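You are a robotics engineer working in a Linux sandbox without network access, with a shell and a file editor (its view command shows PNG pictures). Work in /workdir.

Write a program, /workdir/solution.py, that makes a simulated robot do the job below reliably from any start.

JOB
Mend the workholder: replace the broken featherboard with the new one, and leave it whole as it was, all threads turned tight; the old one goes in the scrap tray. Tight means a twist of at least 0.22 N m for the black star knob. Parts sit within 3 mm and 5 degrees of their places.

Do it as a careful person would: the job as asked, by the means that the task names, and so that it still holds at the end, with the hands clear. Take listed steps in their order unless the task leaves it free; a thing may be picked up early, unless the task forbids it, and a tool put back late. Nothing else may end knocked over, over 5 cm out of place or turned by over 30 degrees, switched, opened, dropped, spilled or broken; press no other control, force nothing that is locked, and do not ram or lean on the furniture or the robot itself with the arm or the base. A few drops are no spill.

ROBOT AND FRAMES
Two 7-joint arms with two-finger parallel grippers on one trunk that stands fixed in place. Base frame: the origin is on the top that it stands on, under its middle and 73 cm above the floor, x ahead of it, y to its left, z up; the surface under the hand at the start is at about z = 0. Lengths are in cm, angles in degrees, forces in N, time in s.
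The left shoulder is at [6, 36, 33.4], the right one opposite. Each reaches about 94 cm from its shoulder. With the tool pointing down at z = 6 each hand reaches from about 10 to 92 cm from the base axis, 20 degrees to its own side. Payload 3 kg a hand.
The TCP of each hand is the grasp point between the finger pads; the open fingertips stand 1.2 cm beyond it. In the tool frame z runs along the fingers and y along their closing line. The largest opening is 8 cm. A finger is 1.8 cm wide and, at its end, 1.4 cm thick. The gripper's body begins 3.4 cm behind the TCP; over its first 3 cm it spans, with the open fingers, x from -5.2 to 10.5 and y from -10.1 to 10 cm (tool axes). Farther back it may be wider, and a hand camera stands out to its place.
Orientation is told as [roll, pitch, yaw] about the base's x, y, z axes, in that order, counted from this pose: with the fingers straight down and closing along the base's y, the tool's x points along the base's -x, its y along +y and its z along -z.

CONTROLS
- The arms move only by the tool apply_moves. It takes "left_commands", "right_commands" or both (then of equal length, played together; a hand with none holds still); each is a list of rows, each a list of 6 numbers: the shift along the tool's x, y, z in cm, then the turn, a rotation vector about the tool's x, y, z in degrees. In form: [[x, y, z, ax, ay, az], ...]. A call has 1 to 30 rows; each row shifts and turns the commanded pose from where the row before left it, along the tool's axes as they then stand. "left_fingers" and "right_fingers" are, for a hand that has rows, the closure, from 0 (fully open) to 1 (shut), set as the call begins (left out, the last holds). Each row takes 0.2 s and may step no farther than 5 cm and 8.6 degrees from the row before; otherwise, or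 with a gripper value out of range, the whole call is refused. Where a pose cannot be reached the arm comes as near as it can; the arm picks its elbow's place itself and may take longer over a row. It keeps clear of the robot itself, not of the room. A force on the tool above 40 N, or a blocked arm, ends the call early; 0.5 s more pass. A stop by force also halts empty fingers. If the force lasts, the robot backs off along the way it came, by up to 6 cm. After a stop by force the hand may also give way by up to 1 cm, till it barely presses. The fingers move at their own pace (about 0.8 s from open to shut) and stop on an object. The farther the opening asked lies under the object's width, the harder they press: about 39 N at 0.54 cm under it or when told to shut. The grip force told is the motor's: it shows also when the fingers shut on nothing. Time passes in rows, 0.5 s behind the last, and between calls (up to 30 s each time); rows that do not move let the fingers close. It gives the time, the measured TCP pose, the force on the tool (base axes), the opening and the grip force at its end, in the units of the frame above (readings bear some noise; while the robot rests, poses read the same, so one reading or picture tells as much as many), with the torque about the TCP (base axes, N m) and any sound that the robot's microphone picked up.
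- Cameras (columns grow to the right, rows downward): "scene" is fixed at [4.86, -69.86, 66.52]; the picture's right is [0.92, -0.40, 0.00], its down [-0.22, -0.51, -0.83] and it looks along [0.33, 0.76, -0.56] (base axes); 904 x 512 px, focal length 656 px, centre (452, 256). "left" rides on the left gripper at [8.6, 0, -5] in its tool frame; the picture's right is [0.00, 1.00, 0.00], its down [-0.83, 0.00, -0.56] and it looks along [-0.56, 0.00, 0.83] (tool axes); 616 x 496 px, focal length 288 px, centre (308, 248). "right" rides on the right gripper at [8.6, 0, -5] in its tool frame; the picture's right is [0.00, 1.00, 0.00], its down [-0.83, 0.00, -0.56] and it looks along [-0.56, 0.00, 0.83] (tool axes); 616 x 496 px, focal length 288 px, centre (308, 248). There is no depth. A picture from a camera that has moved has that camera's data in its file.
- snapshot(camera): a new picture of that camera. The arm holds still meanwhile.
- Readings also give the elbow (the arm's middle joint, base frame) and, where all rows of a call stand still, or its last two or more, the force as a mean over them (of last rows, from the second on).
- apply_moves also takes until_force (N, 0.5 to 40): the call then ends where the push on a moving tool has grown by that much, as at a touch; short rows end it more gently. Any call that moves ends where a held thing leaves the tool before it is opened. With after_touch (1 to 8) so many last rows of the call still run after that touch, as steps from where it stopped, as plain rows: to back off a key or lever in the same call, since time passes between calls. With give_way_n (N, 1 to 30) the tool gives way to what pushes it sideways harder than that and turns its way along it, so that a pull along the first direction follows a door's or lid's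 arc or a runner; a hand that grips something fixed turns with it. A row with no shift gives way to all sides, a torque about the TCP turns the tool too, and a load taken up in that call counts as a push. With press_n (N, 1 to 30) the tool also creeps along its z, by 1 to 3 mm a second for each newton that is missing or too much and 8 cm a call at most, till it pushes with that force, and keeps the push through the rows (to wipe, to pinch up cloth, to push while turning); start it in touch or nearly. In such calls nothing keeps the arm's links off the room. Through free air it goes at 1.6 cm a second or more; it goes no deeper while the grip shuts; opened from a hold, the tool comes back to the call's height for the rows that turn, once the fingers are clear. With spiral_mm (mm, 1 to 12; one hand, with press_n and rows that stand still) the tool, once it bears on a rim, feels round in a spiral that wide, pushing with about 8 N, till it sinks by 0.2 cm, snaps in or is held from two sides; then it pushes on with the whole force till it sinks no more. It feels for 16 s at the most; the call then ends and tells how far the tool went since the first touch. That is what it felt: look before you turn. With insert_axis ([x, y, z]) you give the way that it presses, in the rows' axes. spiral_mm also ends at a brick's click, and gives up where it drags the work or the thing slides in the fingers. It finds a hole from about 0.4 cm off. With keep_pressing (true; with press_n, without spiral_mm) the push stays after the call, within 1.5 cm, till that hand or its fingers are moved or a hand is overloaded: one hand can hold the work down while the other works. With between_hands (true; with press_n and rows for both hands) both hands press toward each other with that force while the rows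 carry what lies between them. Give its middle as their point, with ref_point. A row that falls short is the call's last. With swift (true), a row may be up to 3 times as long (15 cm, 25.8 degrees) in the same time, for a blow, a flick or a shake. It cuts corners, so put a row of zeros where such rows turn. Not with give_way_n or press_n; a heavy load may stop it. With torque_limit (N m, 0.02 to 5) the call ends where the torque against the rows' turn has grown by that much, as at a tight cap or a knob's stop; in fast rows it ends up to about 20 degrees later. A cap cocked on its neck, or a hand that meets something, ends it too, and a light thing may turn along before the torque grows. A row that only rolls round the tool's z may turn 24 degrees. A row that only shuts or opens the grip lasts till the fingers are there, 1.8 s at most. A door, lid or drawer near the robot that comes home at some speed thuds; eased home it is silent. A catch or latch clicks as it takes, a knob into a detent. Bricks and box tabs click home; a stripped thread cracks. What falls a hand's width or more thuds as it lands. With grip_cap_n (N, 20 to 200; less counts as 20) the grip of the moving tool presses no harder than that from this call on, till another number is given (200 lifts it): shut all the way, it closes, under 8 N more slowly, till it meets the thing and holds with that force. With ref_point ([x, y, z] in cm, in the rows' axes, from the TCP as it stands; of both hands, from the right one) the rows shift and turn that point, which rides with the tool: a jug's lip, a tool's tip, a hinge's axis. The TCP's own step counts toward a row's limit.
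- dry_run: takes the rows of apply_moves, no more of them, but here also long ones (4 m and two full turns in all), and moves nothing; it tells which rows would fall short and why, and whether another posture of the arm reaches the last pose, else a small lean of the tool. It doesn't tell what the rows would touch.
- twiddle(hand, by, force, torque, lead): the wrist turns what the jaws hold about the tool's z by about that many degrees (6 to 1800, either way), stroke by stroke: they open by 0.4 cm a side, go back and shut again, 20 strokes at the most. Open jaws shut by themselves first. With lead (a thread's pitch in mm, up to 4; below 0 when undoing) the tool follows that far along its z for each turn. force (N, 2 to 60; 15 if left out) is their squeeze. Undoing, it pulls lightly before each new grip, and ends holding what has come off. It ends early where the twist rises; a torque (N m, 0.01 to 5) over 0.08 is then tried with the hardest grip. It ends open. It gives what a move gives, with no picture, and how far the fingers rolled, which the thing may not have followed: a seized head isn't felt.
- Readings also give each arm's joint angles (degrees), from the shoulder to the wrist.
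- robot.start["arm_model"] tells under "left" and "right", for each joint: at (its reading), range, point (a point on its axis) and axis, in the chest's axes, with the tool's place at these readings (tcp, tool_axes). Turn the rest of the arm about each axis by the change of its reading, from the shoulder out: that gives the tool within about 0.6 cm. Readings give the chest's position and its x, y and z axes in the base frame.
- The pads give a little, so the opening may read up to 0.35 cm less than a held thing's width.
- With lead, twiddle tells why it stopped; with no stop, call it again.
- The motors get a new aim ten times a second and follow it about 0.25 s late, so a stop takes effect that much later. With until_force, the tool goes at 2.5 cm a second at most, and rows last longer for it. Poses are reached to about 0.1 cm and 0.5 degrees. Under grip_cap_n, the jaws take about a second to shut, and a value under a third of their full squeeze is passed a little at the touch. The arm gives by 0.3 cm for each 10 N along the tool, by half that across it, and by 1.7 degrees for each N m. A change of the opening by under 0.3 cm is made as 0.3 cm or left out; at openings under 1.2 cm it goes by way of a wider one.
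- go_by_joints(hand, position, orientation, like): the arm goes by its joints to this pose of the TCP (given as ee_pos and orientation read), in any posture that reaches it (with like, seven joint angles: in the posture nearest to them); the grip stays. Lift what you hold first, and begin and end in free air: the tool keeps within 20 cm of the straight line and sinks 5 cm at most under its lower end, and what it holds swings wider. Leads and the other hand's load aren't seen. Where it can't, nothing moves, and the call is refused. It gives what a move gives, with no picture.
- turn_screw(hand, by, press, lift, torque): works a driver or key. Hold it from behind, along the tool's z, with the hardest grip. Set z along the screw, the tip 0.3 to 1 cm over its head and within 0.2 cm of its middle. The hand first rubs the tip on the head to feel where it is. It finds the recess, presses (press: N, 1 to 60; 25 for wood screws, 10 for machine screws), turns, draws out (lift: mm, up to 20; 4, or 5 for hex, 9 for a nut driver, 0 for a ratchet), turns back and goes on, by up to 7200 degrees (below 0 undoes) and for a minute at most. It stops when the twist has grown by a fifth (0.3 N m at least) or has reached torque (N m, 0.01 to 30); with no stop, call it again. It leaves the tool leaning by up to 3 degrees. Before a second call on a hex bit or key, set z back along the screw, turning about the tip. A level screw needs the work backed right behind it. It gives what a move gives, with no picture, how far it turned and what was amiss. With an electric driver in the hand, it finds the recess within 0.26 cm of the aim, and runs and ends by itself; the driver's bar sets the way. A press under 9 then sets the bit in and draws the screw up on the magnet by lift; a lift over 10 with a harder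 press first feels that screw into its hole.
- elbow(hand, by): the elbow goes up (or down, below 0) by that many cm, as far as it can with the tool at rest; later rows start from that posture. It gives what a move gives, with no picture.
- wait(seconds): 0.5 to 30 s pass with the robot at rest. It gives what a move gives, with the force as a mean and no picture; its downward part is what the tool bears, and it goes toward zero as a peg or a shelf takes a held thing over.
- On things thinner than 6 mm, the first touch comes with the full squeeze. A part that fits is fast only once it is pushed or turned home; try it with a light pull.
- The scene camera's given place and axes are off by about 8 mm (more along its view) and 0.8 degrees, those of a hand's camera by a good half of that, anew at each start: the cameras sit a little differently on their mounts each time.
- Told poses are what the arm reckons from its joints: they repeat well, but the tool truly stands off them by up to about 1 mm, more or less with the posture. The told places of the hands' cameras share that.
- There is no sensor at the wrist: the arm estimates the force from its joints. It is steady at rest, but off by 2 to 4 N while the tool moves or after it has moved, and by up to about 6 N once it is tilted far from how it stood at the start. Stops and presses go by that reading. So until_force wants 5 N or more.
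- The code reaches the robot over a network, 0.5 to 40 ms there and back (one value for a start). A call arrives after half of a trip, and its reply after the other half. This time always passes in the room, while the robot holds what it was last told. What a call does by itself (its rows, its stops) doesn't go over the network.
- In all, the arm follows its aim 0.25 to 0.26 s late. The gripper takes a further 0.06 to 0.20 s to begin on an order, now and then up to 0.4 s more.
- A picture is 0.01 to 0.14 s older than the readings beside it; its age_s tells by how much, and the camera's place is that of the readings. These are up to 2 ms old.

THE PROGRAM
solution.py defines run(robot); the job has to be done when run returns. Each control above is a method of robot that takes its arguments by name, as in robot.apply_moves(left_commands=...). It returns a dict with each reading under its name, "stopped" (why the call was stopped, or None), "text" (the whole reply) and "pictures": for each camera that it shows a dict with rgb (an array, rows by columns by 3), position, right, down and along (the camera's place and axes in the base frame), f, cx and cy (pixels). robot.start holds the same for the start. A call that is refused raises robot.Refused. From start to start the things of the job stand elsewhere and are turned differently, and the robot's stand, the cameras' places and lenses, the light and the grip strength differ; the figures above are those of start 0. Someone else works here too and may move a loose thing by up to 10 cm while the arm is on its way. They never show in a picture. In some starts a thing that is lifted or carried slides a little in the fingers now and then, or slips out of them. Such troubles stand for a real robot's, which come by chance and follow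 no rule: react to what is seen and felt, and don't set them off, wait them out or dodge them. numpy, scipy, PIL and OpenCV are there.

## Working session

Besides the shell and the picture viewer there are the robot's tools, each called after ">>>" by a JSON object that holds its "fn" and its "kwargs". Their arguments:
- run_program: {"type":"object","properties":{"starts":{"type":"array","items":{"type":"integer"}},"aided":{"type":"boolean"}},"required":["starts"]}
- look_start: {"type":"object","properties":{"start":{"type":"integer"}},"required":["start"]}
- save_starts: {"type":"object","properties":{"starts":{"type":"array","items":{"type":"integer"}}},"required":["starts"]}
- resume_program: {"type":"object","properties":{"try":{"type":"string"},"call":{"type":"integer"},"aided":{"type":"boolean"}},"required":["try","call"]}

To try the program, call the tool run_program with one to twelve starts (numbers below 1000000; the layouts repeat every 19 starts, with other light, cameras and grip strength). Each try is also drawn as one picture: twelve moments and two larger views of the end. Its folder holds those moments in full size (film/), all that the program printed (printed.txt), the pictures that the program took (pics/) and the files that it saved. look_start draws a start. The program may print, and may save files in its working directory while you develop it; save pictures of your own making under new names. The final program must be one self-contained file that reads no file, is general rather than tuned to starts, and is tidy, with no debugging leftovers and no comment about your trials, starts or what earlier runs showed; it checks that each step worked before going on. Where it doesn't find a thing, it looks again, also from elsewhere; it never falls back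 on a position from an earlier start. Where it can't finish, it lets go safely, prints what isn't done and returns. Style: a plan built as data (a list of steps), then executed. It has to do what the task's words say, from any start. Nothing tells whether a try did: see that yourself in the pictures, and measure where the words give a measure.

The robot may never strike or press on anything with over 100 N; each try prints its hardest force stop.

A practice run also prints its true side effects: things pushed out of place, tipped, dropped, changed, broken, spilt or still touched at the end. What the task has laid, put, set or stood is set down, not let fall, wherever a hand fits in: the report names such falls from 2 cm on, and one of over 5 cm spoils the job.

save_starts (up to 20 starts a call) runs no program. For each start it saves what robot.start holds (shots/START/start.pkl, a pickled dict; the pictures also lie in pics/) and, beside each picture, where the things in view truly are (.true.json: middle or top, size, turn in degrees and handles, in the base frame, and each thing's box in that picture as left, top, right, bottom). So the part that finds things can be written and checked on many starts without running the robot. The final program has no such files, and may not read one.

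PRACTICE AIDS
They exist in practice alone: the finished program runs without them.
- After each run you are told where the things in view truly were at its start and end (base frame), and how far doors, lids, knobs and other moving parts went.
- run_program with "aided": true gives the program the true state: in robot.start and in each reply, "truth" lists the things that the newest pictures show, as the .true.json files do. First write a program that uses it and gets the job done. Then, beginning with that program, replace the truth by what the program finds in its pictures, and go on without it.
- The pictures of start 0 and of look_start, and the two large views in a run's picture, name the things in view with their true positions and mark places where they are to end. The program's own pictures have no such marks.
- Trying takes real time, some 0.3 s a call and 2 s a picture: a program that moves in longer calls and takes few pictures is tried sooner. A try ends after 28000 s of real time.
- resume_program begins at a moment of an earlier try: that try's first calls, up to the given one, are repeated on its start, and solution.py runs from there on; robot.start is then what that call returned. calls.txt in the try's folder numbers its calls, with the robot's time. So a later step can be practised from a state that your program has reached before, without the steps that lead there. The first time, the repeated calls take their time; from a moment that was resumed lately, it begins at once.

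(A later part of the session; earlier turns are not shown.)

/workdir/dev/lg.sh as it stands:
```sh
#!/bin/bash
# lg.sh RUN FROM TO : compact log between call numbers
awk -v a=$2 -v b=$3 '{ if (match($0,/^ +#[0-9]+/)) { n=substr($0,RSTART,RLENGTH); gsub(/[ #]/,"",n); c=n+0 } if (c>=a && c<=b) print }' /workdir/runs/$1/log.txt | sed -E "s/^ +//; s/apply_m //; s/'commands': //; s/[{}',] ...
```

```bash
cd /workdir; sed -n 1,300p dev/src/e_job.py
```

```text
# ---------------------------------------------------------------- doing the job

FOUND = 0.55     # the rating from which a thing counts as seen
STROKE = 240.0   # the turn of one stroke on a knob
TIGHT = 0.5      # N m asked for at the wrist, well above the least that counts as tight
ATTEMPTS = 8


class Job:
    """The steps of the plan, and the moves that they are made of."""

    def __init__(self, robot):
        self.robot = robot
        self.arms = [Arm(robot, side) for side in ("left", "right")]
        self.scene = Scene(self.arms)
        self.setbacks = 0   # how often the present step has failed

    # ---- moving about

    @staticmethod
    def lookout(arm, swing=0.0, roll=0.0, tilt=22.0):
        """A pose high over the table in front of the arm's base."""
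        bearing = arm.home_bearing - arm.sense * swing
        return arm.tool_at(36, bearing, 56, roll, *placed(pose(yaw=bearing), (0, tilt, 0))[:2])

    def move(self, arm, goal):
        stopped = arm.follow(self.scene.path(arm, goal))
        self.check_grip(arm)
        if stopped or not arm.settle():
            arm.balked.append(goal[:2, 3])
            raise Trouble(f"the {arm.side} hand did not arrive")

    def rest(self, arm):
        if np.linalg.norm(step_between(arm.aim, self.lookout(arm))) > 3:
            arm.glide(shifted(arm.aim, z=max(32 - arm.aim[2, 3], 1)), 4.0)
            self.move(arm, self.lookout(arm))
        if arm.twisted:
            arm.untwist()

    def travel(self, arm, goal):
        """Takes a hand through free air, with the other one out of the way."""
        for other in self.arms:
            if other is not arm:
                self.rest(other)
        self.move(arm, goal)
        arm.raise_elbow()

    def steer(self, arm, goal, stride=2.0):
        """Goes straight to a pose where nothing is expected to be in the way."""
        stopped = arm.glide(goal, stride)
        self.check_grip(arm)
        if stopped:
            raise Trouble(f"the {arm.side} hand was stopped")

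    def feel(self, arm, goal, stride, force):
        """Goes straight to a pose, ready to stop at a touch; tells whether there was one."""
        stopped = arm.glide(goal, stride, until_force=force)
        self.check_grip(arm)
        return bool(stopped)

    def lift(self, arm):
        self.steer(arm, hovering(arm.aim), 1.2 if arm.part else 2.5)

    def check_grip(self, arm):
        """Notes a part that has left the fingers as lying right under them."""
        part = arm.part
        if part and ("left the tool" in (arm.reply["stopped"] or "") or arm.opening < arm.pinch - 0.8):
            frame = arm.tool @ arm.grasp
            frame = pose(*frame[:2, 3], 0, heading(frame[:, 0]))
            ground = Ground(self.scene.blocks(), frame[:3, 3], 15)
            part.frame, arm.part = shifted(frame, z=ground.lift_for(part.kind.shape.points(frame))), None
            raise Trouble(f"the {part.name} left the fingers")

    # ---- looking

    def view_of(self, arm, thing, wish):
        """A view of a thing from near the wished pose, or None if the arm can get none."""
        viewpoint = self.scene.viewpoint(arm, thing, wish)[1]
        if viewpoint is None:
            return None
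        self.travel(arm, viewpoint)
        return arm.look(self.scene.screens(thing))

    @staticmethod
    def over(arm, thing, height, turn=0.0):
        """The pose of a hand right over a thing, turned from the middle of its range."""
        radius, bearing = arm.joint_like(pose(*thing.middle) @ DOWN)[:2]
        return arm.tool_at(radius, bearing, height, MIDDLE_ROLL + turn)

    def find_on_studs(self, views, part, height):
        """The part's best pose on its studs, and its rating; near the given height it is taken to be there."""
        seat, spin = self.scene.seat(part), span(30, 5) * (part.kind is KNOB)
        guesses = around(seat, [0], [0], np.arange(0, STUD_TOP - seat[2, 3] + 0.2, 0.2), [0], [0], np.unique(spin))
        tilt = 3 * (part.kind.size > 5)
        frame, score = search(views, part.kind, guesses, (0.12, 0.12, 0.12, 0, 0, spin.max() / 10),
                              (0.1, 0.1, 0.5, tilt, tilt, 1 + spin.max() / 10))
        if abs(frame[2, 3] - height) < 0.5:
            frame = pose(*seat[:2, 3], height, heading((frame if part.kind is KNOB else seat)[:, 0]))
        return frame, score * (apart(frame, seat) < 0.6)

    def sight(self, arm, thing, wish):
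        """Looks at a thing from near the wished pose, and tells whether it is still where it was."""
        view, before = self.view_of(arm, thing, wish), thing.frame
        if view is None:
            raise Trouble(f"no view of the {thing.name}")
        if thing.on_studs:
            frame, score = self.find_on_studs([view], thing, before[2, 3])
        else:
            spin = (span(30, 5) if thing.kind is KNOB else span(3, 1.5)) * (thing.kind is not WASHER)
            guesses = around(before, span(1.2, 0.3), span(1.2, 0.3), [0], [0], [0], np.unique(spin))
            swing = 5 * (thing.kind is not WASHER)
            frame, score = search([view], thing.kind, guesses, (0.2, 0.2, 0, 0, 0, swing / 2.5), (1, 1, 0, 0, 0, swing))
            moved, better = lying_about([view], thing.kind, before[:3, 3], 13)
            if better > score + 0.07 and apart(moved, frame) > 0.5:
                frame, score = moved, better
        if score < FOUND:
            self.hunt(thing)
            return False
        thing.frame = frame
        return apart(frame, before) < 2 and abs(frame[2, 3] - before[2, 3]) < 0.3

    def look_round(self, part, radius):
        """Looks from three sides for a part that may lie anyhow; tells whether it was found."""
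        def wishes(arm):
            return [self.over(arm, part, 24, turn) @ pose(5) for turn in (-100, 0, 100)]

        arm = min(self.arms, key=lambda arm: 5 * (not arm.calibrated) + self.scene.viewpoint(
            arm, part, wishes(arm)[1])[0])
        self.attune(arm)
        part.on_studs = False
        views = [view for view in (self.view_of(arm, part, wish) for wish in wishes(arm)) if view]
        if not views:
            return False
        ground = Ground(self.scene.blocks(part), part.middle, radius + part.kind.size)
        frame, score = fallen(views, part.kind, ground, part.middle, radius)
        if apart(part.frame, self.scene.plate.frame) < radius + 10:
            threaded, as_good = self.find_on_studs(views, part, part.seat[2, 3])
            if as_good > max(score - 0.08, FOUND):
                frame, score, part.on_studs = threaded, as_good, True
        if score > FOUND:
            part.frame = frame
        return score > FOUND

    def hunt(self, thing):
        """Looks for a thing that is not at its place: round about first, then all over the table."""
        if not isinstance(thing, Part):
            self.survey([thing])
        elif not self.look_round(thing, 15):
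            self.survey([thing], thing.kind.rests)
            if not self.look_round(thing, 6):
                raise Trouble(f"the {thing.name} is not found")

    def survey(self, things=None, rests=(np.eye(4),)):
        """Finds things from high above, from more and more places."""
        scene = self.scene
        missing = list(things or (scene.plate, scene.leaflet, scene.tray, scene.parts["new featherboard"]))
        views = []
        for swing, roll, tilt in ((0, 0, 22), (35, 0, 22), (0, 70, 5), (0, -70, 5), (0, 0, 0), (35, -70, 5)):
            for arm in [arm for arm in self.arms if arm.part] or self.arms:
                self.travel(arm, self.lookout(arm, swing, roll, tilt))
                views.append(arm.look())
            for thing in list(missing):
                for view in views:
                    view.veil(view.own + scene.screens(thing))
                found = [lying_about([view], thing.kind, np.array([40.0, 0, 0]), 85, rests) for view in views[-2:]]
                frames = np.array([frame for frame, _ in found])
                scores = rating(views, thing.kind, frames, 0.8) * [score > FOUND for _, score in found]
                if scores.max() > 0.65:
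                    scene.locate(thing, frames[scores.argmax()])
                    missing.remove(thing)
                elif thing is scene.plate:
                    break
            if not missing:
                return
        if missing != [scene.leaflet]:
            raise Trouble(f"the {missing[0].name} is nowhere to be seen")

    def calibrate(self, arm, thing):
        """Measures how the camera sits on the hand, and with that the thing, from views all round it."""
        whole = thing is self.scene.plate and self.scene.in_place(self.scene.parts["orange featherboard"])
        kind = ASSEMBLY if whole else thing.kind
        views, alone = [], []
        for turn, aside in ((90, 7), (90, -7), (0, 0), (-90, -7), (-90, 7)):
            view = self.view_of(arm, thing, self.over(arm, thing, 19, turn) @ pose(-2, aside))
            if view:
                guesses = around(thing.frame, span(2, 0.5), span(2, 0.5), span(1.8, 0.6), [0], [0], [0])
                frame, score = search([view], kind, guesses, (0.3, 0.3, 0.4, 0.6, 0.6, 1.5), (1, 1, 1, 1, 1, 2), False)
                if score > FOUND:
                    views.append(view)
                    alone.append(frame)
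        if len(views) < 4:
            raise Trouble(f"too few good views of the {thing.name}")
        frame = thing.frame @ twists(np.mean([step_between(thing.frame, one) for one in alone], 0) * (1, 1, 0, 0, 0, 1))
        mount = twists(np.mean([step_between(view.camera, frame @ inverse(one) @ view.camera)
                                for view, one in zip(views, alone)], 0))
        for view in views:
            view.camera = view.camera @ mount
        for reaches in ((8, 6, 4, 3, 2), (2, 2, 2)):
            self.scene.locate(thing, frame)
            for view in views:
                view.veil(view.own + self.scene.blocks(thing))
            frame, correction = refine(views, kind.shape, frame, (1, 1, 0, 0, 0, 3), reaches,
                                       (0.6, 0.6, 1, 0.7, 0.7, 0.7))
            mount = mount @ correction
        if min(edge_match([view], kind, frame[None])[0] for view in views) < FOUND:
            raise Trouble(f"the views of the {thing.name} do not agree")
        self.scene.locate(thing, frame)
        arm.mount, arm.calibrated = arm.mount @ mount, True
        if thing is self.scene.plate:
            self.scene.measurer = arm

    def remeasure(self, arm, view):
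        """Corrects the workholder's place by a view that shows enough of it."""
        plate = self.scene.plate
        if view and view.share_seen(PLATE, plate.frame) > 0.15:
            self.scene.locate(plate, refine([view], PLATE.shape, plate.frame, (0.2, 0.2, 0, 0, 0, 0.3), (5, 3, 2, 2))[0])
            self.scene.measurer = arm

    def attune(self, arm, for_studs=False):
        """Makes an arm ready for fine work, by the workholder or else by a long part in its reach."""
        scene = self.scene
        if not arm.calibrated:
            things = [scene.plate] + [part for part in scene.parts.values()
                                      if not part.on_studs and part.kind.size > 5 and lean(part.frame) < LEVEL]
            thing = min(things, key=lambda thing: max(abs(arm.joint_like(thing.frame @ DOWN)[0] - 46), 22))
            if thing is not scene.plate:
                view = self.view_of(arm, thing, self.over(arm, thing, 30))
                frame, score = lying_about([view], thing.kind, thing.frame[:3, 3], 13) if view else (None, 0)
                thing.frame = frame if score > FOUND else thing.frame
            self.calibrate(arm, thing)
        if for_studs and arm is not scene.measurer:
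            self.remeasure(arm, self.view_of(arm, scene.plate, self.over(arm, scene.plate, 17)))

    def look_in_hand(self, arm):
        """Measures how the held part sits in the fingers, and the workholder if that lies below."""
        view, kind = arm.look(with_part=False), arm.part.kind
        camera, view.camera = view.camera, inverse(view.tool) @ view.camera
        best = (0.0, None)
        for slide, swing in ((1.25, 9 * (kind.size > 5)), (3.0, 45)):
            guesses = around(arm.grasp, span(slide, 0.25), [0], np.arange(-0.5, slide, 0.25), [0], span(swing, 3), [0])
            tilt = min(swing, 1)
            grasp, score = search([view], kind, guesses, (0.15, 0.05, 0.15, 0.5 * tilt, 2 * tilt, 0.5),
                                  (0.5, 0.1, 0.5, tilt, 4 * tilt, 1), coloured=False)
            best = (score, grasp) if score > best[0] + 0.08 else best
            if best[0] > 0.62:
                break
        if best[0] < 0.45:
            raise Trouble(f"the {arm.part.name} does not sit in the fingers as it should")
        arm.grasp, view.camera = best[1], camera
        if apart(view.tool, self.scene.plate.frame) < 8:
            self.remeasure(arm, view.veil(arm.in_the_way(view.tool) + self.scene.blocks(self.scene.plate)))

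    # ---- taking and putting

    def approach(self, part, target):
        """Puts open fingers round a part, ready for the way to its target; gives the arm and any stopover."""
        for _ in range(5):
            hold, stopover = self.scene.route(part, target)
            if hold is None:
                raise Trouble(f"no way to take the {part.name} to the {target}")
            arm = hold.arm
            self.attune(arm, part.on_studs or (target == "studs" and not stopover))
            if lean(part.frame) > LEVEL or self.sight(arm, part, hovering(part.frame @ inverse(hold.grasp))):
                break
        else:
            raise Trouble(f"the {part.name} is not where it was")
        tool = part.frame @ inverse(hold.grasp)
        if part.on_studs:
            tool[2, 3] = max(tool[2, 3], LOWEST_OVER_STUDS)
        points = part.kind.shape.points(inverse(tool) @ part.frame)
        near = tool @ pose(z=min(points[np.abs(points[:, 0]) < 1.5, 2].min() - 2.0, -0.5))
        arm.fingers(part.width(hold.grasp) + 1.7)
        self.travel(arm, hovering(near))
        self.steer(arm, near, 1.5)
        if self.feel(arm, tool, 0.4, 9) and np.linalg.norm((arm.tool - tool)[:3, 3]) > 0.35:
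            raise Trouble(f"something is in the way of the {part.name}")
        return arm, stopover

    @staticmethod
    def grip(arm, part):
        width = part.width(inverse(arm.aim) @ part.frame)
        arm.fingers(0)
        arm.pinch = arm.opening
        if not width - 0.6 < arm.pinch < width + 0.4:
            raise Trouble(f"the fingers did not get the {part.name}")

    def take(self, part, target):
        """Picks a part up for the way to its target; gives the arm and any stopover."""
        arm, stopover = self.approach(part, target)
        if part.on_studs and part.kind is KNOB:
            self.unscrew(arm, part)
        else:
            self.grip(arm, part)
        from_studs, part.on_studs = part.on_studs, False
        arm.part, arm.grasp = part, inverse(arm.tool) @ part.frame
        if from_studs and self.feel(arm, hovering(arm.aim), 0.5, 25):
            raise Trouble(f"the {part.name} does not come off the studs")
        if not from_studs:
```

```bash
cd /workdir; sed -n 301,600p dev/src/e_job.py
```

```text
            self.lift(arm)
        return arm, stopover

    def let_go(self, arm, gap=1.2):
        part, arm.part = arm.part, None
        part.frame = arm.tool @ arm.grasp
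        arm.fingers(arm.opening + gap)
        self.lift(arm)

    def bring_over(self, arm, target, places):
        """Carries the held part to above the best of the places, and looks how it is held; gives that place."""
        for measured in (False, True):
            place = self.scene.berth(arm, arm.part, arm.grasp, target, places)[1]
            if place is None:
                raise Trouble(f"the {arm.part.name} cannot go to the {target} as it is held")
            if not measured or np.linalg.norm(step_between(hovering(place @ inverse(arm.grasp)), arm.aim)) > 6:
                self.travel(arm, hovering(place @ inverse(arm.grasp)))
            if not measured:
                plate = self.scene.plate.frame
                self.look_in_hand(arm)
                drift = self.scene.plate.frame @ inverse(plate) if target == "studs" else np.eye(4)
                places = by_cost((cost + np.abs(frame - place).sum(), drift @ frame) for cost, frame in places)
        return place

    def set_down(self, arm, target, places):
        """Lowers the held part on to one of the places till it touches, and lets go."""
        part = arm.part
        place = self.bring_over(arm, target, places)
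        tool = place @ inverse(arm.grasp)
        self.steer(arm, hovering(tool))
        self.steer(arm, shifted(tool, z=3.5), 1.5)
        blocked = self.feel(arm, shifted(tool, z=0.8), 0.5, 9) and arm.tool[2, 3] > tool[2, 3] + 1.1
        if blocked or not self.feel(arm, shifted(tool, z=-1.0), 0.2, 6):
            self.scene.clutter.append(block(circle(3, *place[:2, 3], 8), 0, 9))
            raise Trouble(f"the {part.name} did not come to rest where it should")
        self.let_go(arm, 0.7 if target == "tray" else 1.2)
        part.frame = place
        if LEVEL < lean(place) < 180 - LEVEL:
            self.hunt(part)

    def slide_on(self, arm):
        """Lowers the held part over the studs; a knob only on to the stud's tip."""
        part = arm.part
        place = self.bring_over(arm, "studs", self.scene.places(part, "studs"))
        seat = place @ inverse(arm.grasp)
        tip = shifted(seat, z=STUD_TOP - place[2, 3])
        self.steer(arm, hovering(tip))
        self.steer(arm, shifted(tip, z=0.9), 0.8)
        drift = 0.7 * (arm.aim - arm.tool)[:2, 3]
        self.feel(arm, shifted(tip, *drift, 0.4), 0.2, 8)
        self.feel(arm, shifted(arm.aim, z=-1.2), 0.15, 8)
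        sunk = tip[2, 3] - arm.tool[2, 3]
        if (sunk < -0.05 or self.setbacks % 2) if part.kind is KNOB else sunk < 0.5:
            arm.press(8, spiral_mm=4)
            self.check_grip(arm)
        if part.kind is KNOB:
            return
        if arm.tool[2, 3] > tip[2, 3] - 0.5:
            raise Trouble(f"the {part.name} did not go over the studs")
        depth = max(seat[2, 3] - 0.2, LOWEST_OVER_STUDS)
        if arm.tool[2, 3] > depth + 0.3:
            self.feel(arm, shifted(arm.aim, z=depth - arm.aim[2, 3]), 0.4, 14)
        if arm.tool[2, 3] > max(seat[2, 3] + 0.8, 5.1):
            arm.press(10, give_way_n=3)

    # ---- the knobs

    def wind(self, arm, knob, yaw, per_row=24.0, threaded=True, press=None, **options):
        """Turns the hand about the knob's stud, following its thread; gives why it stopped."""
        start, count = arm.aim, max(int(np.ceil(abs(yaw) / per_row - 1e-6)), 1)
        axis = self.scene.seat(knob)[:3, 3]
        lead = PITCH / 360 * threaded
        path = [turned(start, axis, turn, turn * lead) for turn in np.linspace(0, yaw, count + 1)[1:]]
        stopped = arm.press(press, path) if press else arm.follow(path, **options)
        if threaded:
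            done = yaw if not stopped else yaw / 2 + wrapped(heading(arm.tool[:, 0]) - heading(start[:, 0]) - yaw / 2)
            knob.frame = turned(knob.frame, axis, done, done * lead)
        return stopped

    @staticmethod
    def turn_left(arm, way):
        """The yaw that is left to the end of a stroke, anticlockwise (way 1) or clockwise (way -1)."""
        return arm.sense * (MIDDLE_ROLL - arm.read("joint angles")[6]) + way * STROKE / 2

    def regrip(self, arm, knob, way):
        """Lets go of a knob on its stud, turns back, and takes it again across its flats."""
        arm.fingers(5.2)
        yaw = heading(-arm.aim[:, 0])
        yaw += wrapped(heading(knob.frame[:, 0]) - yaw, 60)
        back = -way * 60 * np.floor(-way * self.turn_left(arm, -way) / 60 + 0.4)
        centred = pose(*knob.frame[:3, 3], yaw) @ pose(z=knob.hold) @ DOWN
        if arm.follow(line_to(arm.aim, centred, 1.0) + line_to(centred, centred @ pose(yaw=-back / 2), 1.0, 24)
                      + line_to(centred @ pose(yaw=-back / 2), centred @ pose(yaw=-back), 1.0, 24)):
            raise Trouble(f"the hand is not free round the {knob.name}")
        self.grip(arm, knob)
        knob.frame = pose(*knob.frame[:3, 3], heading(arm.aim[:, 0]))

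    def on_thread(self, arm):
        """Pulls lightly at the held knob, and tells whether the thread holds it."""
        start, height = arm.aim, arm.tool[2, 3]
        if self.feel(arm, shifted(start, z=0.7), 0.15, 8) and arm.tool[2, 3] < height + 0.3:
            arm.glide(start)
            return True
        return False

    def unscrew(self, arm, knob):
        for _ in range(16):
            self.regrip(arm, knob, 1)
            if self.wind(arm, knob, self.turn_left(arm, 1)):
                raise Trouble(f"the {knob.name} is stuck")
            if knob.frame[2, 3] > STUD_TOP - 0.45:
                grasp = inverse(arm.tool) @ knob.frame
                if not self.on_thread(arm):
                    knob.frame = arm.tool @ grasp
                    return
        raise Trouble(f"the {knob.name} does not come off")

    def start_thread(self, arm, knob):
        """Turns the held knob back on the stud's tip, then on till the thread has taken it."""
        self.wind(arm, knob, self.turn_left(arm, 1), 8, threaded=False)
        self.wind(arm, knob, self.turn_left(arm, -1), 8, threaded=False, press=5)
        self.check_grip(arm)
        if not self.on_thread(arm):
            raise Trouble(f"the thread did not take the {knob.name}")
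        knob.frame = pose(*self.scene.seat(knob)[:2, 3], STUD_TOP - 0.22, heading((arm.tool @ arm.grasp)[:, 0]))
        arm.part, knob.on_studs = None, True

    def screw_down(self, arm, knob):
        """Runs a started knob down its stud till it bears on the washer."""
        for _ in range(16):
            self.regrip(arm, knob, -1)
            near = knob.frame[2, 3] < knob.seat[2, 3] + 0.3 or self.setbacks
            if self.wind(arm, knob, self.turn_left(arm, -1), 10 if near else 24, torque_limit=0.35 if near else 0.6):
                return
            knob.frame[2, 3] = max(knob.frame[2, 3], knob.seat[2, 3])
        raise Trouble(f"the {knob.name} does not come to bear")

    def twist_tight(self, arm, knob):
        for _ in range(4):
            self.regrip(arm, knob, -1)
            stopped = arm.call("twiddle", by=480, force=30, lead=10 * PITCH, torque=TIGHT)
            if "rose to the torque" in stopped:
                arm.fingers(5.2)
                self.lift(arm)
                return
            knob.frame = pose(*knob.frame[:2, 3], max(arm.tool[2, 3] - knob.hold, knob.seat[2, 3]),
                              heading(arm.tool[:, 0]))
        raise Trouble(f"the {knob.name} does not get tight")

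    # ---- the steps

    def measure_workholder(self):
        scene = self.scene
        holds = [scene.holds(part, part.frame, True) for part in scene.parts.values() if part.on_studs]
        costs = [sum(min([hold.cost for hold in some if hold.arm is arm], default=NO_WAY) for some in holds)
                 for arm in self.arms]
        self.calibrate(self.arms[int(np.argmin(costs))], scene.plate)

    def carry(self, part, target):
        """Gets a part into a hand that can take it to its target, by way of the table if need be; gives the arm."""
        for _ in range(6):
            for arm in self.arms:
                if arm.part is part:
                    return arm
            arm, stopover = self.take(part, target)
            if stopover:
                self.set_down(arm, "table", stopover)
        raise Trouble(f"the {part.name} does not get to the {target}")

    def put_aside(self, part):
        self.set_down(self.carry(part, "table"), "table", self.scene.places(part, "table"))

    def scrap(self, part):
        scene = self.scene
        if any(arm.part for arm in self.arms) or not scene.in_tray(part):
            arm = self.carry(part, "tray")
            self.sight(arm, scene.tray, pose(*scene.tray.frame[:2, 3], 18, heading(scene.tray.frame[:, 0])) @ DOWN)
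            self.set_down(arm, "tray", scene.places(part, "tray"))
        arm = min(self.arms, key=lambda arm: 20 * (not arm.calibrated) + apart(arm.aim, part.frame))
        if not self.sight(arm, part, self.over(arm, part, 18)):
            self.sight(arm, scene.tray, self.over(arm, scene.tray, 18))
        if not scene.in_tray(part):
            raise Trouble(f"the {part.name} is not in the tray")

    def fit(self, part):
        if not self.scene.in_place(part):
            arm = self.carry(part, "studs")
            self.slide_on(arm)
            self.let_go(arm)
            part.frame, part.on_studs = self.scene.seat(part), True
            self.sight(arm, part, arm.aim)
        if not self.scene.in_place(part):
            raise Trouble(f"the {part.name} is not in its place")

    def screw_on(self, knob):
        if knob.on_studs:
            arm = self.approach(knob, "studs")[0]
        else:
            arm = self.carry(knob, "studs")
            self.slide_on(arm)
            self.start_thread(arm, knob)
        self.screw_down(arm, knob)
        self.twist_tight(arm, knob)
        knob.frame = self.scene.seat(knob)
        self.sight(arm, knob, arm.aim)
        if not self.scene.in_place(knob):
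            raise Trouble(f"the {knob.name} is not in its place")

    def empty_hands(self):
        for arm in self.arms:
            if arm.part and self.setbacks < 3:
                self.set_down(arm, "table", self.scene.places(arm.part, "table"))
            elif arm.part:
                self.feel(arm, shifted(arm.aim, z=-arm.aim[2, 3]), 0.5, 8)
                self.let_go(arm)

    def withdraw(self):
        for arm in self.arms:
            self.rest(arm)

    def recover(self, part=None):
        """Brings the hands up into free air, and finds out what has become of the part."""
        for arm in self.arms:
            if arm.aim[2, 3] > HOVER - 0.5:
                continue
            if not arm.part:
                arm.fingers(arm.opening + 1.2)
                self.lift(arm)
            elif self.feel(arm, hovering(arm.aim), 0.4, 25):
                self.let_go(arm)
        holder = next((arm for arm in self.arms if arm.part), None)
        if part and holder and self.setbacks % 3 == 0:
            self.empty_hands()
        elif part and not holder:
            for arm in self.arms:
                if arm.twisted:
                    self.rest(arm)
            self.hunt(part)

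    def attempt(self, action, *names):
        """Does a step, trying again after trouble; gives the last trouble if it never worked."""
        parts = [self.scene.parts[name] for name in names]
        for self.setbacks in range(ATTEMPTS):
            try:
                if self.setbacks:
                    self.recover(*parts)
                getattr(self, action)(*parts)
                return None
            except (Trouble, self.robot.Refused) as error:
                trouble = error
        return trouble


PLAN = [
    ("survey",),
    ("measure_workholder",),
    ("put_aside", "rear knob"),
    ("put_aside", "front knob"),
    ("put_aside", "rear washer"),
    ("put_aside", "front washer"),
    ("put_aside", "orange featherboard"),
    ("put_aside", "spacer"),
    ("scrap", "broken featherboard"),
    ("fit", "new featherboard"),
    ("fit", "spacer"),
    ("fit", "orange featherboard"),
    ("fit", "front washer"),
    ("fit", "rear washer"),
    ("screw_on", "front knob"),
    ("screw_on", "rear knob"),
    ("withdraw",),
]


def run(robot):
    job = Job(robot)
    for number, step in enumerate(PLAN):
        trouble = job.attempt(*step)
        if trouble:
            job.attempt("empty_hands")
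            job.attempt("withdraw")
            print(f"Stopped: {trouble}. Not done:", "; ".join(" ".join(rest) for rest in PLAN[number:]))
            return
    print("The workholder is mended.")
```

>>> {"fn": "run_program", "kwargs": {"starts": [0,1,4,7], "aided": true}}

```text
start 0: the program ran to its end; ended at 1018 s after 478 calls; force stops 2, the hardest at 40 N; side effects: none; picture: runs/011_start0/film.png
truly, at the start (base frame, cm): new featherboard middle [20.1, -15.5, 0.7], turned 40.0 degrees; walnut spacer middle [40.5, 5.5, 4.2], turned -90.0 degrees; orange featherboard middle [40.5, 2.1, 5.9], turned -90.0 degrees; thick brass washer middle [40.5, 9.5, 7.0], turned -90.0 degrees; thick brass washer middle [40.5, 1.5, 7.0], turned -90.0 degrees; black star knob middle [40.5, 9.5, 8.7], turned -90.0 degrees; black star knob middle [40.5, 1.5, 8.7], turned -90.0 degrees; broken featherboard middle [40.5, 2.1, 2.5], turned -90.0 degrees; feather scrap top [48.2, 34.5, 0.4], turned -74.0 degrees; scrap tray middle [48.2, 34.5, 1.5], turned -74.0 degrees; featherboard leaflet middle [66.5, 2.3, 13.3], turned -92.0 degrees
truly, at the end (base frame, cm): new featherboard middle [40.5, 2.0, 2.5], turned -90.0 degrees; walnut spacer middle [40.4, 5.4, 4.2], turned -90.0 degrees; orange featherboard middle [40.4, 2.0, 5.9], turned -90.0 degrees; thick brass washer middle [40.4, 9.5, 7.0], turned -100.0 degrees; thick brass washer middle [40.4, 1.5, 7.0], turned -98.0 degrees; black star knob middle [40.5, 9.5, 8.7], turned -61.0 degrees; black star knob middle [40.5, 1.5, 8.7], turned -16.0 degrees; broken featherboard middle [48.2, 34.4, 1.1], turned 16.0 degrees; feather scrap top [48.2, 34.5, 0.4], turned -74.0 degrees
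The workholder is mended.

start 1: the program ran to its end; ended at 481 s after 246 calls; force stops 0; side effects: none; picture: runs/011_start1/film.png
truly, at the start (base frame, cm): new featherboard middle [31.0, -30.3, 0.7], turned -103.0 degrees; walnut spacer middle [35.5, 0.5, 4.2], turned -90.0 degrees; orange featherboard middle [35.5, -2.9, 5.9], turned -90.0 degrees; thick brass washer middle [35.5, 4.5, 7.0], turned -90.0 degrees; thick brass washer middle [35.5, -3.5, 7.0], turned -90.0 degrees; black star knob middle [35.5, 4.5, 8.7], turned -90.0 degrees; black star knob middle [35.5, -3.5, 8.7], turned -90.0 degrees; broken featherboard middle [35.5, -2.9, 2.5], turned -90.0 degrees; feather scrap top [25.2, 18.2, 0.4], turned -75.0 degrees; featherboard leaflet middle [55.6, -3.5, 13.3], turned -82.0 degrees; scrap tray middle [25.2, 18.2, 1.5], turned -75.0 degrees
truly, at the end (base frame, cm): new featherboard middle [31.0, -30.3, 0.7], turned -103.0 degrees; walnut spacer middle [35.5, 0.5, 4.2], turned -90.0 degrees; orange featherboard middle [42.8, -33.9, 0.7], turned -90.0 degrees; thick brass washer middle [43.0, 24.4, 0.4], turned -85.0 degrees; black star knob middle [22.9, -20.4, 1.4], turned 91.0 degrees; broken featherboard middle [35.5, -2.9, 2.5], turned -90.0 degrees; feather scrap top [25.2, 18.2, 0.4], turned -75.0 degrees; featherboard leaflet middle [55.6, -3.5, 13.3], turned -82.0 degrees
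Stopped: the left hand did not arrive. Not done: put_aside spacer; scrap broken featherboard; fit new featherboard; fit spacer; fit orange featherboard; fit front washer; fit rear washer; screw_on front knob; screw_on rear knob; withdraw

start 4: the program ran to its end; ended at 747 s after 242 calls; force stops 0; side effects: none; picture: runs/011_start4/film.png
truly, at the start (base frame, cm): new featherboard middle [11.6, 14.8, 0.7], turned 51.0 degrees; walnut spacer middle [25.5, 3.5, 4.2], turned -135.0 degrees; orange featherboard middle [23.0, 1.1, 5.9], turned -135.0 degrees; thick brass washer middle [28.3, 6.4, 7.0], turned -135.0 degrees; thick brass washer middle [22.6, 0.7, 7.0], turned -135.0 degrees; black star knob middle [28.3, 6.4, 8.7], turned -135.0 degrees; black star knob middle [22.6, 0.7, 8.7], turned -135.0 degrees; broken featherboard middle [23.0, 1.1, 2.5], turned -135.0 degrees; feather scrap top [42.4, 27.6, 0.4], turned -165.0 degrees; featherboard leaflet middle [44.9, -12.9, 13.3], turned -135.0 degrees; scrap tray middle [42.4, 27.6, 1.5], turned -165.0 degrees
truly, at the end (base frame, cm): new featherboard middle [11.6, 14.8, 0.7], turned 51.0 degrees; walnut spacer middle [25.5, 3.5, 4.2], turned -135.0 degrees; orange featherboard middle [23.0, 1.1, 5.9], turned -135.0 degrees; thick brass washer middle [35.6, 13.5, 0.4], turned -55.0 degrees; thick brass washer middle [22.8, 22.1, 0.4], turned -126.0 degrees; black star knob middle [44.1, 8.3, 1.4], turned 16.0 degrees; black star knob middle [32.1, 20.7, 1.4], turned 105.0 degrees; broken featherboard middle [23.0, 1.1, 2.5], turned -135.0 degrees; feather scrap top [42.4, 27.6, 0.4], turned -165.0 degrees
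Stopped: no way to take the orange featherboard to the table. Not done: put_aside orange featherboard; put_aside spacer; scrap broken featherboard; fit new featherboard; fit spacer; fit orange featherboard; fit front washer; fit rear washer; screw_on front knob; screw_on rear knob; withdraw

start 7: the program ran to its end; ended at 1060 s after 477 calls; force stops 1, the hardest at 46 N; side effects: none; picture: runs/011_start7/film.png
truly, at the start (base frame, cm): new featherboard middle [20.7, 11.5, 0.7], turned 50.0 degrees; walnut spacer middle [35.5, 40.5, 4.2], turned -90.0 degrees; orange featherboard middle [35.5, 37.1, 5.9], turned -90.0 degrees; thick brass washer middle [35.5, 44.5, 7.0], turned -90.0 degrees; thick brass washer middle [35.5, 36.5, 7.0], turned -90.0 degrees; black star knob middle [35.5, 44.5, 8.7], turned -90.0 degrees; black star knob middle [35.5, 36.5, 8.7], turned -90.0 degrees; broken featherboard middle [35.5, 37.1, 2.5], turned -90.0 degrees; featherboard leaflet middle [59.2, 44.4, 13.3], turned -91.0 degrees; scrap tray middle [21.7, 65.9, 1.5], turned -56.0 degrees
truly, at the end (base frame, cm): new featherboard middle [35.5, 37.0, 2.5], turned -91.0 degrees; walnut spacer middle [35.4, 40.4, 4.2], turned -90.0 degrees; orange featherboard middle [35.4, 37.0, 5.9], turned -91.0 degrees; thick brass washer middle [35.5, 44.4, 7.0], turned -82.0 degrees; thick brass washer middle [35.5, 36.5, 7.0], turned 82.0 degrees; black star knob middle [35.5, 44.5, 8.7], turned -129.0 degrees; black star knob middle [35.5, 36.5, 8.7], turned -122.0 degrees; broken featherboard middle [21.9, 66.0, 1.1], turned 34.0 degrees; feather scrap top [21.7, 65.9, 0.4], turned -56.0 degrees
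The workholder is mended.
```

View /workdir/runs/011_start0/film.png

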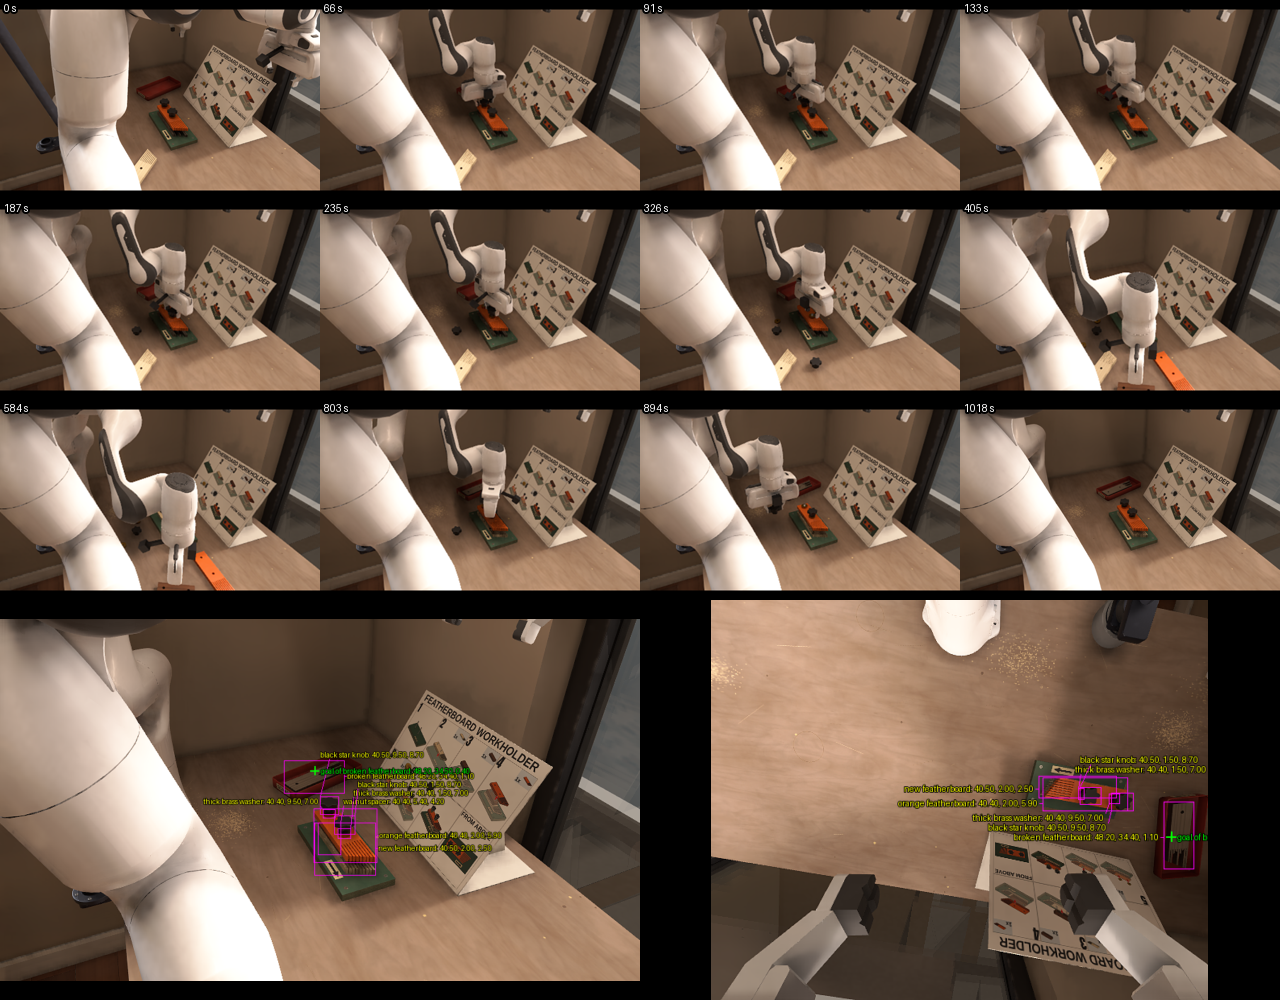

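```bash
cd /workdir; for s in 0 1 4 7; do echo "--- $s"; grep -E "^==|!!" runs/011_start$s/log.txt | sed 's/attempt //' | cut -c1-130 | tr '\n' ';' | sed 's/== //g'; echo; done
```

```text
--- 0
survey call 0;measure_workholder call 6;put_aside rear knob call 16;put_aside front knob call 78;put_aside rear washer call 140;put_aside front washer call 156;put_aside orange featherboard call 172;put_aside spacer call 188;scrap broken featherboard call 204;!! TROUBLE in take broken featherboard tray : the broken featherboard left the fingers;fit new featherboard call 240;fit spacer call 276;fit orange featherboard call 295;fit front washer call 314;fit rear washer call 333;screw_on front knob call 352;screw_on rear knob call 414;withdraw call 476;
--- 1
survey call 0;measure_workholder call 6;put_aside rear knob call 16;put_aside front knob call 78;!! TROUBLE in set_down left table  : the front knob left the fingers;!! TROUBLE in set_down left table  : the front knob did not come to rest where it should;put_aside rear washer call 168;put_aside front washer call 184;put_aside orange featherboard call 200;put_aside spacer call 216;!! TROUBLE in take spacer table : no way to take the spacer to the table;!! TROUBLE in recover spacer : the left hand did not arrive;!! TROUBLE in recover spacer : the left hand did not arrive;!! TROUBLE in recover spacer : the left hand did not arrive;!! TROUBLE in recover spacer : the left hand did not arrive;!! TROUBLE in recover spacer : the left hand did not arrive;!! TROUBLE in recover spacer : the left hand did not arrive;!! TROUBLE in recover spacer : the left hand did not arrive;empty_hands call 230;withdraw call 230;!! TROUBLE in withdraw  : the left hand did not arrive;!! TROUBLE in withdraw  : the left hand did not arrive;!! TROUBLE in withdraw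  : the left hand did not arrive;!! TROUBLE in withdraw  : the left hand did not arrive;!! TROUBLE in withdraw  : the left hand did not arrive;!! TROUBLE in withdraw  : the left hand did not arrive;!! TROUBLE in withdraw  : the left hand did not arrive;!! TROUBLE in withdraw  : the left hand did not arrive;
--- 4
survey call 0;measure_workholder call 6;put_aside rear knob call 16;put_aside front knob call 78;put_aside rear washer call 136;!! TROUBLE in set_down left table  : the rear washer left the fingers;put_aside front washer call 167;put_aside orange featherboard call 195;!! TROUBLE in take orange featherboard table : no way to take the orange featherboard to the table;!! TROUBLE in take orange featherboard table : no way to take the orange featherboard to the table;!! TROUBLE in take orange featherboard table : no way to take the orange featherboard to the table;!! TROUBLE in take orange featherboard table : no way to take the orange featherboard to the table;!! TROUBLE in take orange featherboard table : no way to take the orange featherboard to the table;!! TROUBLE in take orange featherboard table : no way to take the orange featherboard to the table;!! TROUBLE in take orange featherboard table : no way to take the orange featherboard to the table;!! TROUBLE in take orange featherboard table : no way to take the orange featherboard to the table;empty_hands call 240;withdraw call 240;
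--- 7
survey call 0;measure_workholder call 6;put_aside rear knob call 16;put_aside front knob call 78;!! TROUBLE in set_down left table  : the front knob left the fingers;put_aside rear washer call 162;put_aside front washer call 178;put_aside orange featherboard call 194;put_aside spacer call 210;scrap broken featherboard call 227;fit new featherboard call 248;fit spacer call 267;fit orange featherboard call 287;fit front washer call 306;fit rear washer call 325;screw_on front knob call 344;screw_on rear knob call 412;withdraw call 475;
```

```bash
cd /workdir; W=210 dev/lg.sh 011_start0 203 276
```

```text
#203 l 1 fingers: 0.36 t403.2 [28.04 -28.11 1.68] [0.2 -0.1 -30.1] F [0.1 0.9 2.2] w 5.14 
#204 l 5 t404.8 [27.99 -28.04 13.44] [0.2 -0.1 -30] F [-0.4 0.2 1.1] w 5.14 
== attempt scrap broken fb call 204
> route broken fb tray ((left np.float64(0.0) ([-0 0 1.75] 0 0.0)) None)
#205 l 11 t407.7 [40.41 5.52 13.5] [0 0.2 -90.1] F [0.2 -0.3 0.7] w 5.14 
#206 snap s019
T walnut spacer 28 -28.1 1 -30 0
search ([40.29 5.51 1.8] -89.8 0.1) 0.94
> sight left broken fb  (np.True_ ([40.35 5.5 1.8] -90 0.0))
#207 l 1 fingers: 0.11 t411.2 [40.36 5.52 13.48] [0 0.2 -90] F [0.4 -0.5 1.1] w 7.14 
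#208 l 1 t411.9 [40.36 5.52 13.48] [0 0.2 -90] F [0.6 -0.2 1.1] w 7.14 
#209 l 6 t413.6 [40.36 5.45 5.19] [0 0.3 -90] F [0.4 0.8 1.2] w 7.14 
#210 l 4 uf: 9 t415 [40.35 5.48 4] [-0.2 -0.2 -90] F [0.1 0.8 0.8] w 7.14 
#211 l 1 fingers: 1 t416.6 [40.42 5.48 4.03] [-0.2 -0.2 -90] F [0.6 -0.5 0.8] w 5.29 
#212 l 20 uf: 25 t418.6 [40.4 5.48 7.88] [-0.1 -0.3 -90] F [0.2 1 1] w 2.16 STOP r9 the held thing left the tool; the commanded pose is now the measured one
!! TROUBLE in take broken fb tray : the broken fb left the fingers
#213 l 1 fingers: 0.58 t419.9 [40.41 5.48 7.88] [-0.1 -0.2 -90.1] F [0.1 1.2 1.1] w 3.4 
#214 l 3 t421 [40.37 5.53 13.49] [-0.1 -0.3 -90] F [0.6 0 0.1] w 3.4 
#215 l 13 t424.2 [45.21 1.32 24.05] [-0.1 0.1 170.2] F [-0.6 1.1 0.5] w 3.4 
#216 snap s020
T broken fb 40.5 2 2.5 -90 0
#217 l 13 t430.2 [40.3 7.17 24.03] [0 0.1 -89.3] F [-0.4 0.2 1.5] w 3.4 
#218 snap s021
#219 l 13 t436 [35.38 1.18 24.06] [0.1 0.2 10.7] F [0.2 -0.1 1.4] Mz 0 w 3.4 
#220 snap s022
search ([40.35 5.47 1.83] -90.2 0.3) 0.84
search ([40.35 5.47 1.83] -90.2 0.3) 0.85
> look_round broken fb  (True True ([40.35 5.5 1.8] -90 0.0))
> hunt broken fb ([40.35 5.5 1.8] -90 0.0)
> route broken fb tray ((left np.float64(0.0) ([-0 0 1.75] 0 0.0)) None)
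#221 l 13 t461.6 [40.3 5.43 13.5] [0.3 0 -90.3] F [0.1 -0.4 1.8] w 3.4 
#222 snap s023
search ([40.4 5.49 1.79] -90.1 0.2) 0.95
> sight left broken fb  (np.True_ ([40.35 5.5 1.8] -90 0.0))
#223 l 1 fingers: 0.11 t465.7 [40.29 5.45 13.51] [0.3 0 -90] F [0 -0.4 1.7] w 7.1 
#224 l 1 t466.4 [40.41 5.5 13.49] [0.3 0 -90] F [-1.1 0 0.8] w 7.1 
#225 l 6 t468.3 [40.33 5.51 5.24] [-0.1 0.2 -90.1] F [0.4 0.5 1.2] w 7.1 
#226 l 4 uf: 9 t469.6 [40.31 5.54 3.96] [-0.2 0.2 -90] F [-0.7 0.2 2] w 7.1 
#227 l 1 fingers: 1 t471.3 [40.41 5.54 4] [-0.1 0.2 -89.9] F [3.8 1.4 1.1] w 5.29 
#228 l 20 uf: 25 t475.8 [40.3 5.49 13.61] [-0.2 0.3 -89.9] F [0.6 0 0.2] w 5.29 
#229 l 11 t478.8 [47.65 34.97 18.12] [-0.3 0.2 -74.1] F [0.4 -0.8 0.3] w 5.29 
#230 snap s024
T broken fb 48.6 31.6 16.6 -74 0
search ([48.07 34.47 -0] 16.2 0.0) 0.86
search ([47.7 35.69 -0] 16.3 0.0) 0.49
> sight left scrap tray  (np.True_ ([48.07 34.47 -0] 16.2 0.0))
#231 l 12 t485.5 [44.75 33.54 13.56] [-0.1 0.2 16.1] F [0.6 0.8 1.2] w 5.29 
#232 snap s025
T broken fb 48.1 34.5 12.1 16 0
search ([0.02 0.04 2.2] -179.9 179.7) 0.88
> look_in_hand left ([0.02 0.04 2.2] [0.2 -0.2 -0.1] 0.3)
#233 l 1 t489.2 [44.82 33.48 13.53] [0 0.2 16.6] F [0.1 1 1.1] w 5.29 
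#234 l 5 t490.9 [44.88 33.5 6.13] [-0.4 0.2 16.3] F [-0.2 -0.1 0] w 5.29 
#235 l 6 uf: 9 t492.6 [44.84 33.45 3.4] [-0.4 0.1 16.3] F [0.2 1.1 0.5] w 5.29 
#236 l 9 uf: 6 t494.4 [44.83 33.48 2.58] [-0.3 0.2 16.3] F [-0.1 0.7 0.5] w 5.29 STOP r6 touch
#237 l 1 fingers: 0.25 t495.3 [44.83 33.48 2.57] [-0.4 0.2 16.3] F [-0.2 0.5 1.1] w 6.01 
#238 l 5 t497 [44.83 33.51 13.49] [-0.4 0.1 16.3] F [-0.3 0.4 1.5] w 6.01 
#239 l 8 t499.1 [48 34.49 17.89] [-0.1 0.1 -47] F [0 -0.2 0.7] w 6.01 
#240 snap s026
T broken fb 48.2 34.4 1.1 16 0
search ([44.76 33.49 0.4] 16.3 0.0) 0.75
search ([44.72 33.28 0] 15.2 0.0) 0.69
> sight left broken fb  (np.True_ ([44.76 33.49 0.4] 16.3 0.0))
== attempt fit new fb call 240
> route new fb studs ((left np.float64(0.7) ([0 -0 1.75] 180 0.0)) ([17.84 -10.5 0] -0 0.0))
#241 l 18 t510.6 [17.2 -17.2 13.44] [0.2 0.2 -139.6] F [1.2 -0.8 0.5] w 6.01 
#242 elbow l by: 20 t512 [17.23 -17.19 13.46] [0.1 -0.1 -139.6] F [0.2 -0.2 0.8] w 6.01 
X [left hand out of reach approached as far as the arm can: row 1]
#243 snap s027
search ([17.37 -17.74 0] 39.8 0.0) 0.99
search ([17.37 -17.74 0] 39.8 0.0) 0.99
> sight left new fb  (np.True_ ([17.37 -17.74 0] 39.8 0.0))
#244 l 1 fingers: 0.11 t518.4 [17.22 -17.18 13.44] [0.1 0 -139.6] F [0.1 0 0.9] w 7.1 
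#245 l 1 t519.1 [17.37 -17.73 13.56] [0 0 -140.1] F [-0.6 0.9 0.7] w 7.1 
#246 l 7 t521 [17.38 -17.69 3.36] [0.1 0 -140.1] F [-0.7 0.8 2] w 7.1 
#247 l 5 uf: 9 t522.5 [17.37 -17.67 1.74] [0.1 0 -140.1] F [0.1 0.6 1.3] w 7.1 
#248 l 1 fingers: 1 t524.1 [17.4 -17.71 1.76] [0.1 -0.1 -140.5] F [-0.8 0.2 3.3] w 5.33 
#249 l 10 t526.7 [17.33 -17.73 13.54] [0.2 -0.1 -140.5] F [-0.1 -1 0.6] w 5.33 
#250 l 6 t528.4 [17.92 -10.45 13.57] [-0.2 -0.2 179.6] F [0.1 1.4 0.6] w 5.33 
#251 snap s028
T new fb 21.4 -10.5 12.5 0 0
search ([0.19 0.03 1.76] -0.1 179.8) 0.97
> look_in_hand left ([0.19 0.03 1.76] [-0.2 -0.3 -179.9] 0.2)
#252 l 1 t532.1 [17.66 -10.44 13.47] [0.4 -0.1 179.7] F [0.3 -0.1 0] w 5.33 
#253 l 6 t533.8 [17.7 -10.5 5.27] [0.4 -0.1 179.6] F [0.1 0.2 0.5] w 5.33 
#254 l 6 uf: 9 t535.5 [17.68 -10.47 2.53] [0.3 -0.1 179.7] F [0.5 -0.1 0.6] w 5.33 
#255 l 10 uf: 6 t537.5 [17.67 -10.49 1.76] [0.2 -0.1 179.6] F [-0.6 -0.2 1.7] w 5.33 STOP r7 touch
#256 l 1 fingers: 0.18 t538.4 [17.68 -10.5 1.75] [0.3 -0.1 179.7] F [-0.7 0.1 1.6] w 6.53 
#257 l 5 t539.9 [17.72 -10.42 13.56] [0.4 0 179.7] F [0.1 0.8 1.2] w 6.53 
> route new fb studs ((left np.float64(0.5) ([-0 0 1.75] 0 0.0)) None)
#258 l 18 t545.1 [17.87 -10.52 13.52] [-0.1 0 -39.9] F [0.2 -0.1 1.6] w 6.53 
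#259 snap s029
T new fb 21.2 -10.5 0.7 0 0
search ([17.59 -10.45 0] -0.2 0.0) 0.92
search ([17.59 -10.45 0] -0.2 0.0) 0.92
> sight left new fb  (np.True_ ([17.59 -10.45 0] -0.2 0.0))
#260 l 1 fingers: 0.11 t551.1 [17.86 -10.52 13.5] [-0.1 0 -40.1] F [0.2 -0.2 1.4] w 7.14 
#261 l 5 t552.7 [17.65 -10.5 13.54] [0 -0.1 0.1] F [-0.4 0.2 1.6] w 7.14 
#262 l 7 t554.6 [17.66 -10.45 3.33] [0 0 -0.2] F [0 0.2 2.2] w 7.14 
#263 l 5 uf: 9 t556.1 [17.64 -10.43 1.7] [0 -0.1 -0.2] F [0.4 -0.5 2] w 7.14 
#264 l 1 fingers: 1 t557.7 [17.64 -10.42 1.7] [0 -0.1 -0.2] F [0.4 -0.4 2.6] w 5.33 
#265 l 10 t560.3 [17.55 -10.43 13.48] [0 0 -0.2] F [0.3 0.4 0.6] Mz 0 w 5.33 
#266 l 12 t563.2 [40.5 5.37 13.44] [0.1 -0.1 -90] F [0.4 -0.8 -0.4] w 5.33 
#267 snap s030
T new fb 40.5 1.9 12.5 -90 0
search ([0.02 0.03 1.7] -179.9 179.5) 0.8
> remeasure left  ([40.37 5.51 -0] -90 0.0)
> look_in_hand left ([0.02 0.03 1.7] [-0.5 0 -0.1] 0.5)
#268 l 1 t567 [40.35 5.41 13.54] [0.5 -0.1 -90] F [0.7 -0.2 0.5] Mz 0 w 5.33 
#269 l 4 t568.3 [40.37 5.42 10.94] [0.4 -0.1 -90] F [-0.1 -0.1 0.6] w 5.33 
#270 l 3 uf: 8 t569.4 [40.37 5.42 10.46] [0.4 -0.1 -90] F [0.5 -0.5 1] w 5.33 
#271 l 8 uf: 8 t571.5 [40.4 5.54 9.29] [0.4 0 -89.9] F [1.3 3.6 2.7] w 5.33 
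#272 l 14 uf: 14 t574.9 [40.43 5.5 3.94] [0.4 -0.1 -90] F [0.5 -0.5 1] w 5.33 
#273 l 1 fingers: 0.18 t575.8 [40.43 5.5 3.94] [0.4 -0.1 -90] F [0.3 -0.3 2.1] w 6.53 
#274 l 4 t577.1 [40.36 5.54 13.43] [0.4 -0.1 -90] F [0 -0.9 1.2] w 6.53 
#275 l 1 t577.8 [40.35 5.51 13.46] [0.4 -0.1 -90] F [0.1 -1 1.1] w 6.53 
#276 snap s031
T new fb 40.5 2 2.5 -90 0
search ([40.34 5.44 1.83] -89.9 0.1) 0.99
> sight left new fb  (np.True_ ([40.37 5.51 1.8] -90 0.0))
== attempt fit spacer call 276
> route spacer studs ((left np.float64(0.0) ([-0 0 1.6] 0 0.0)) None)
```

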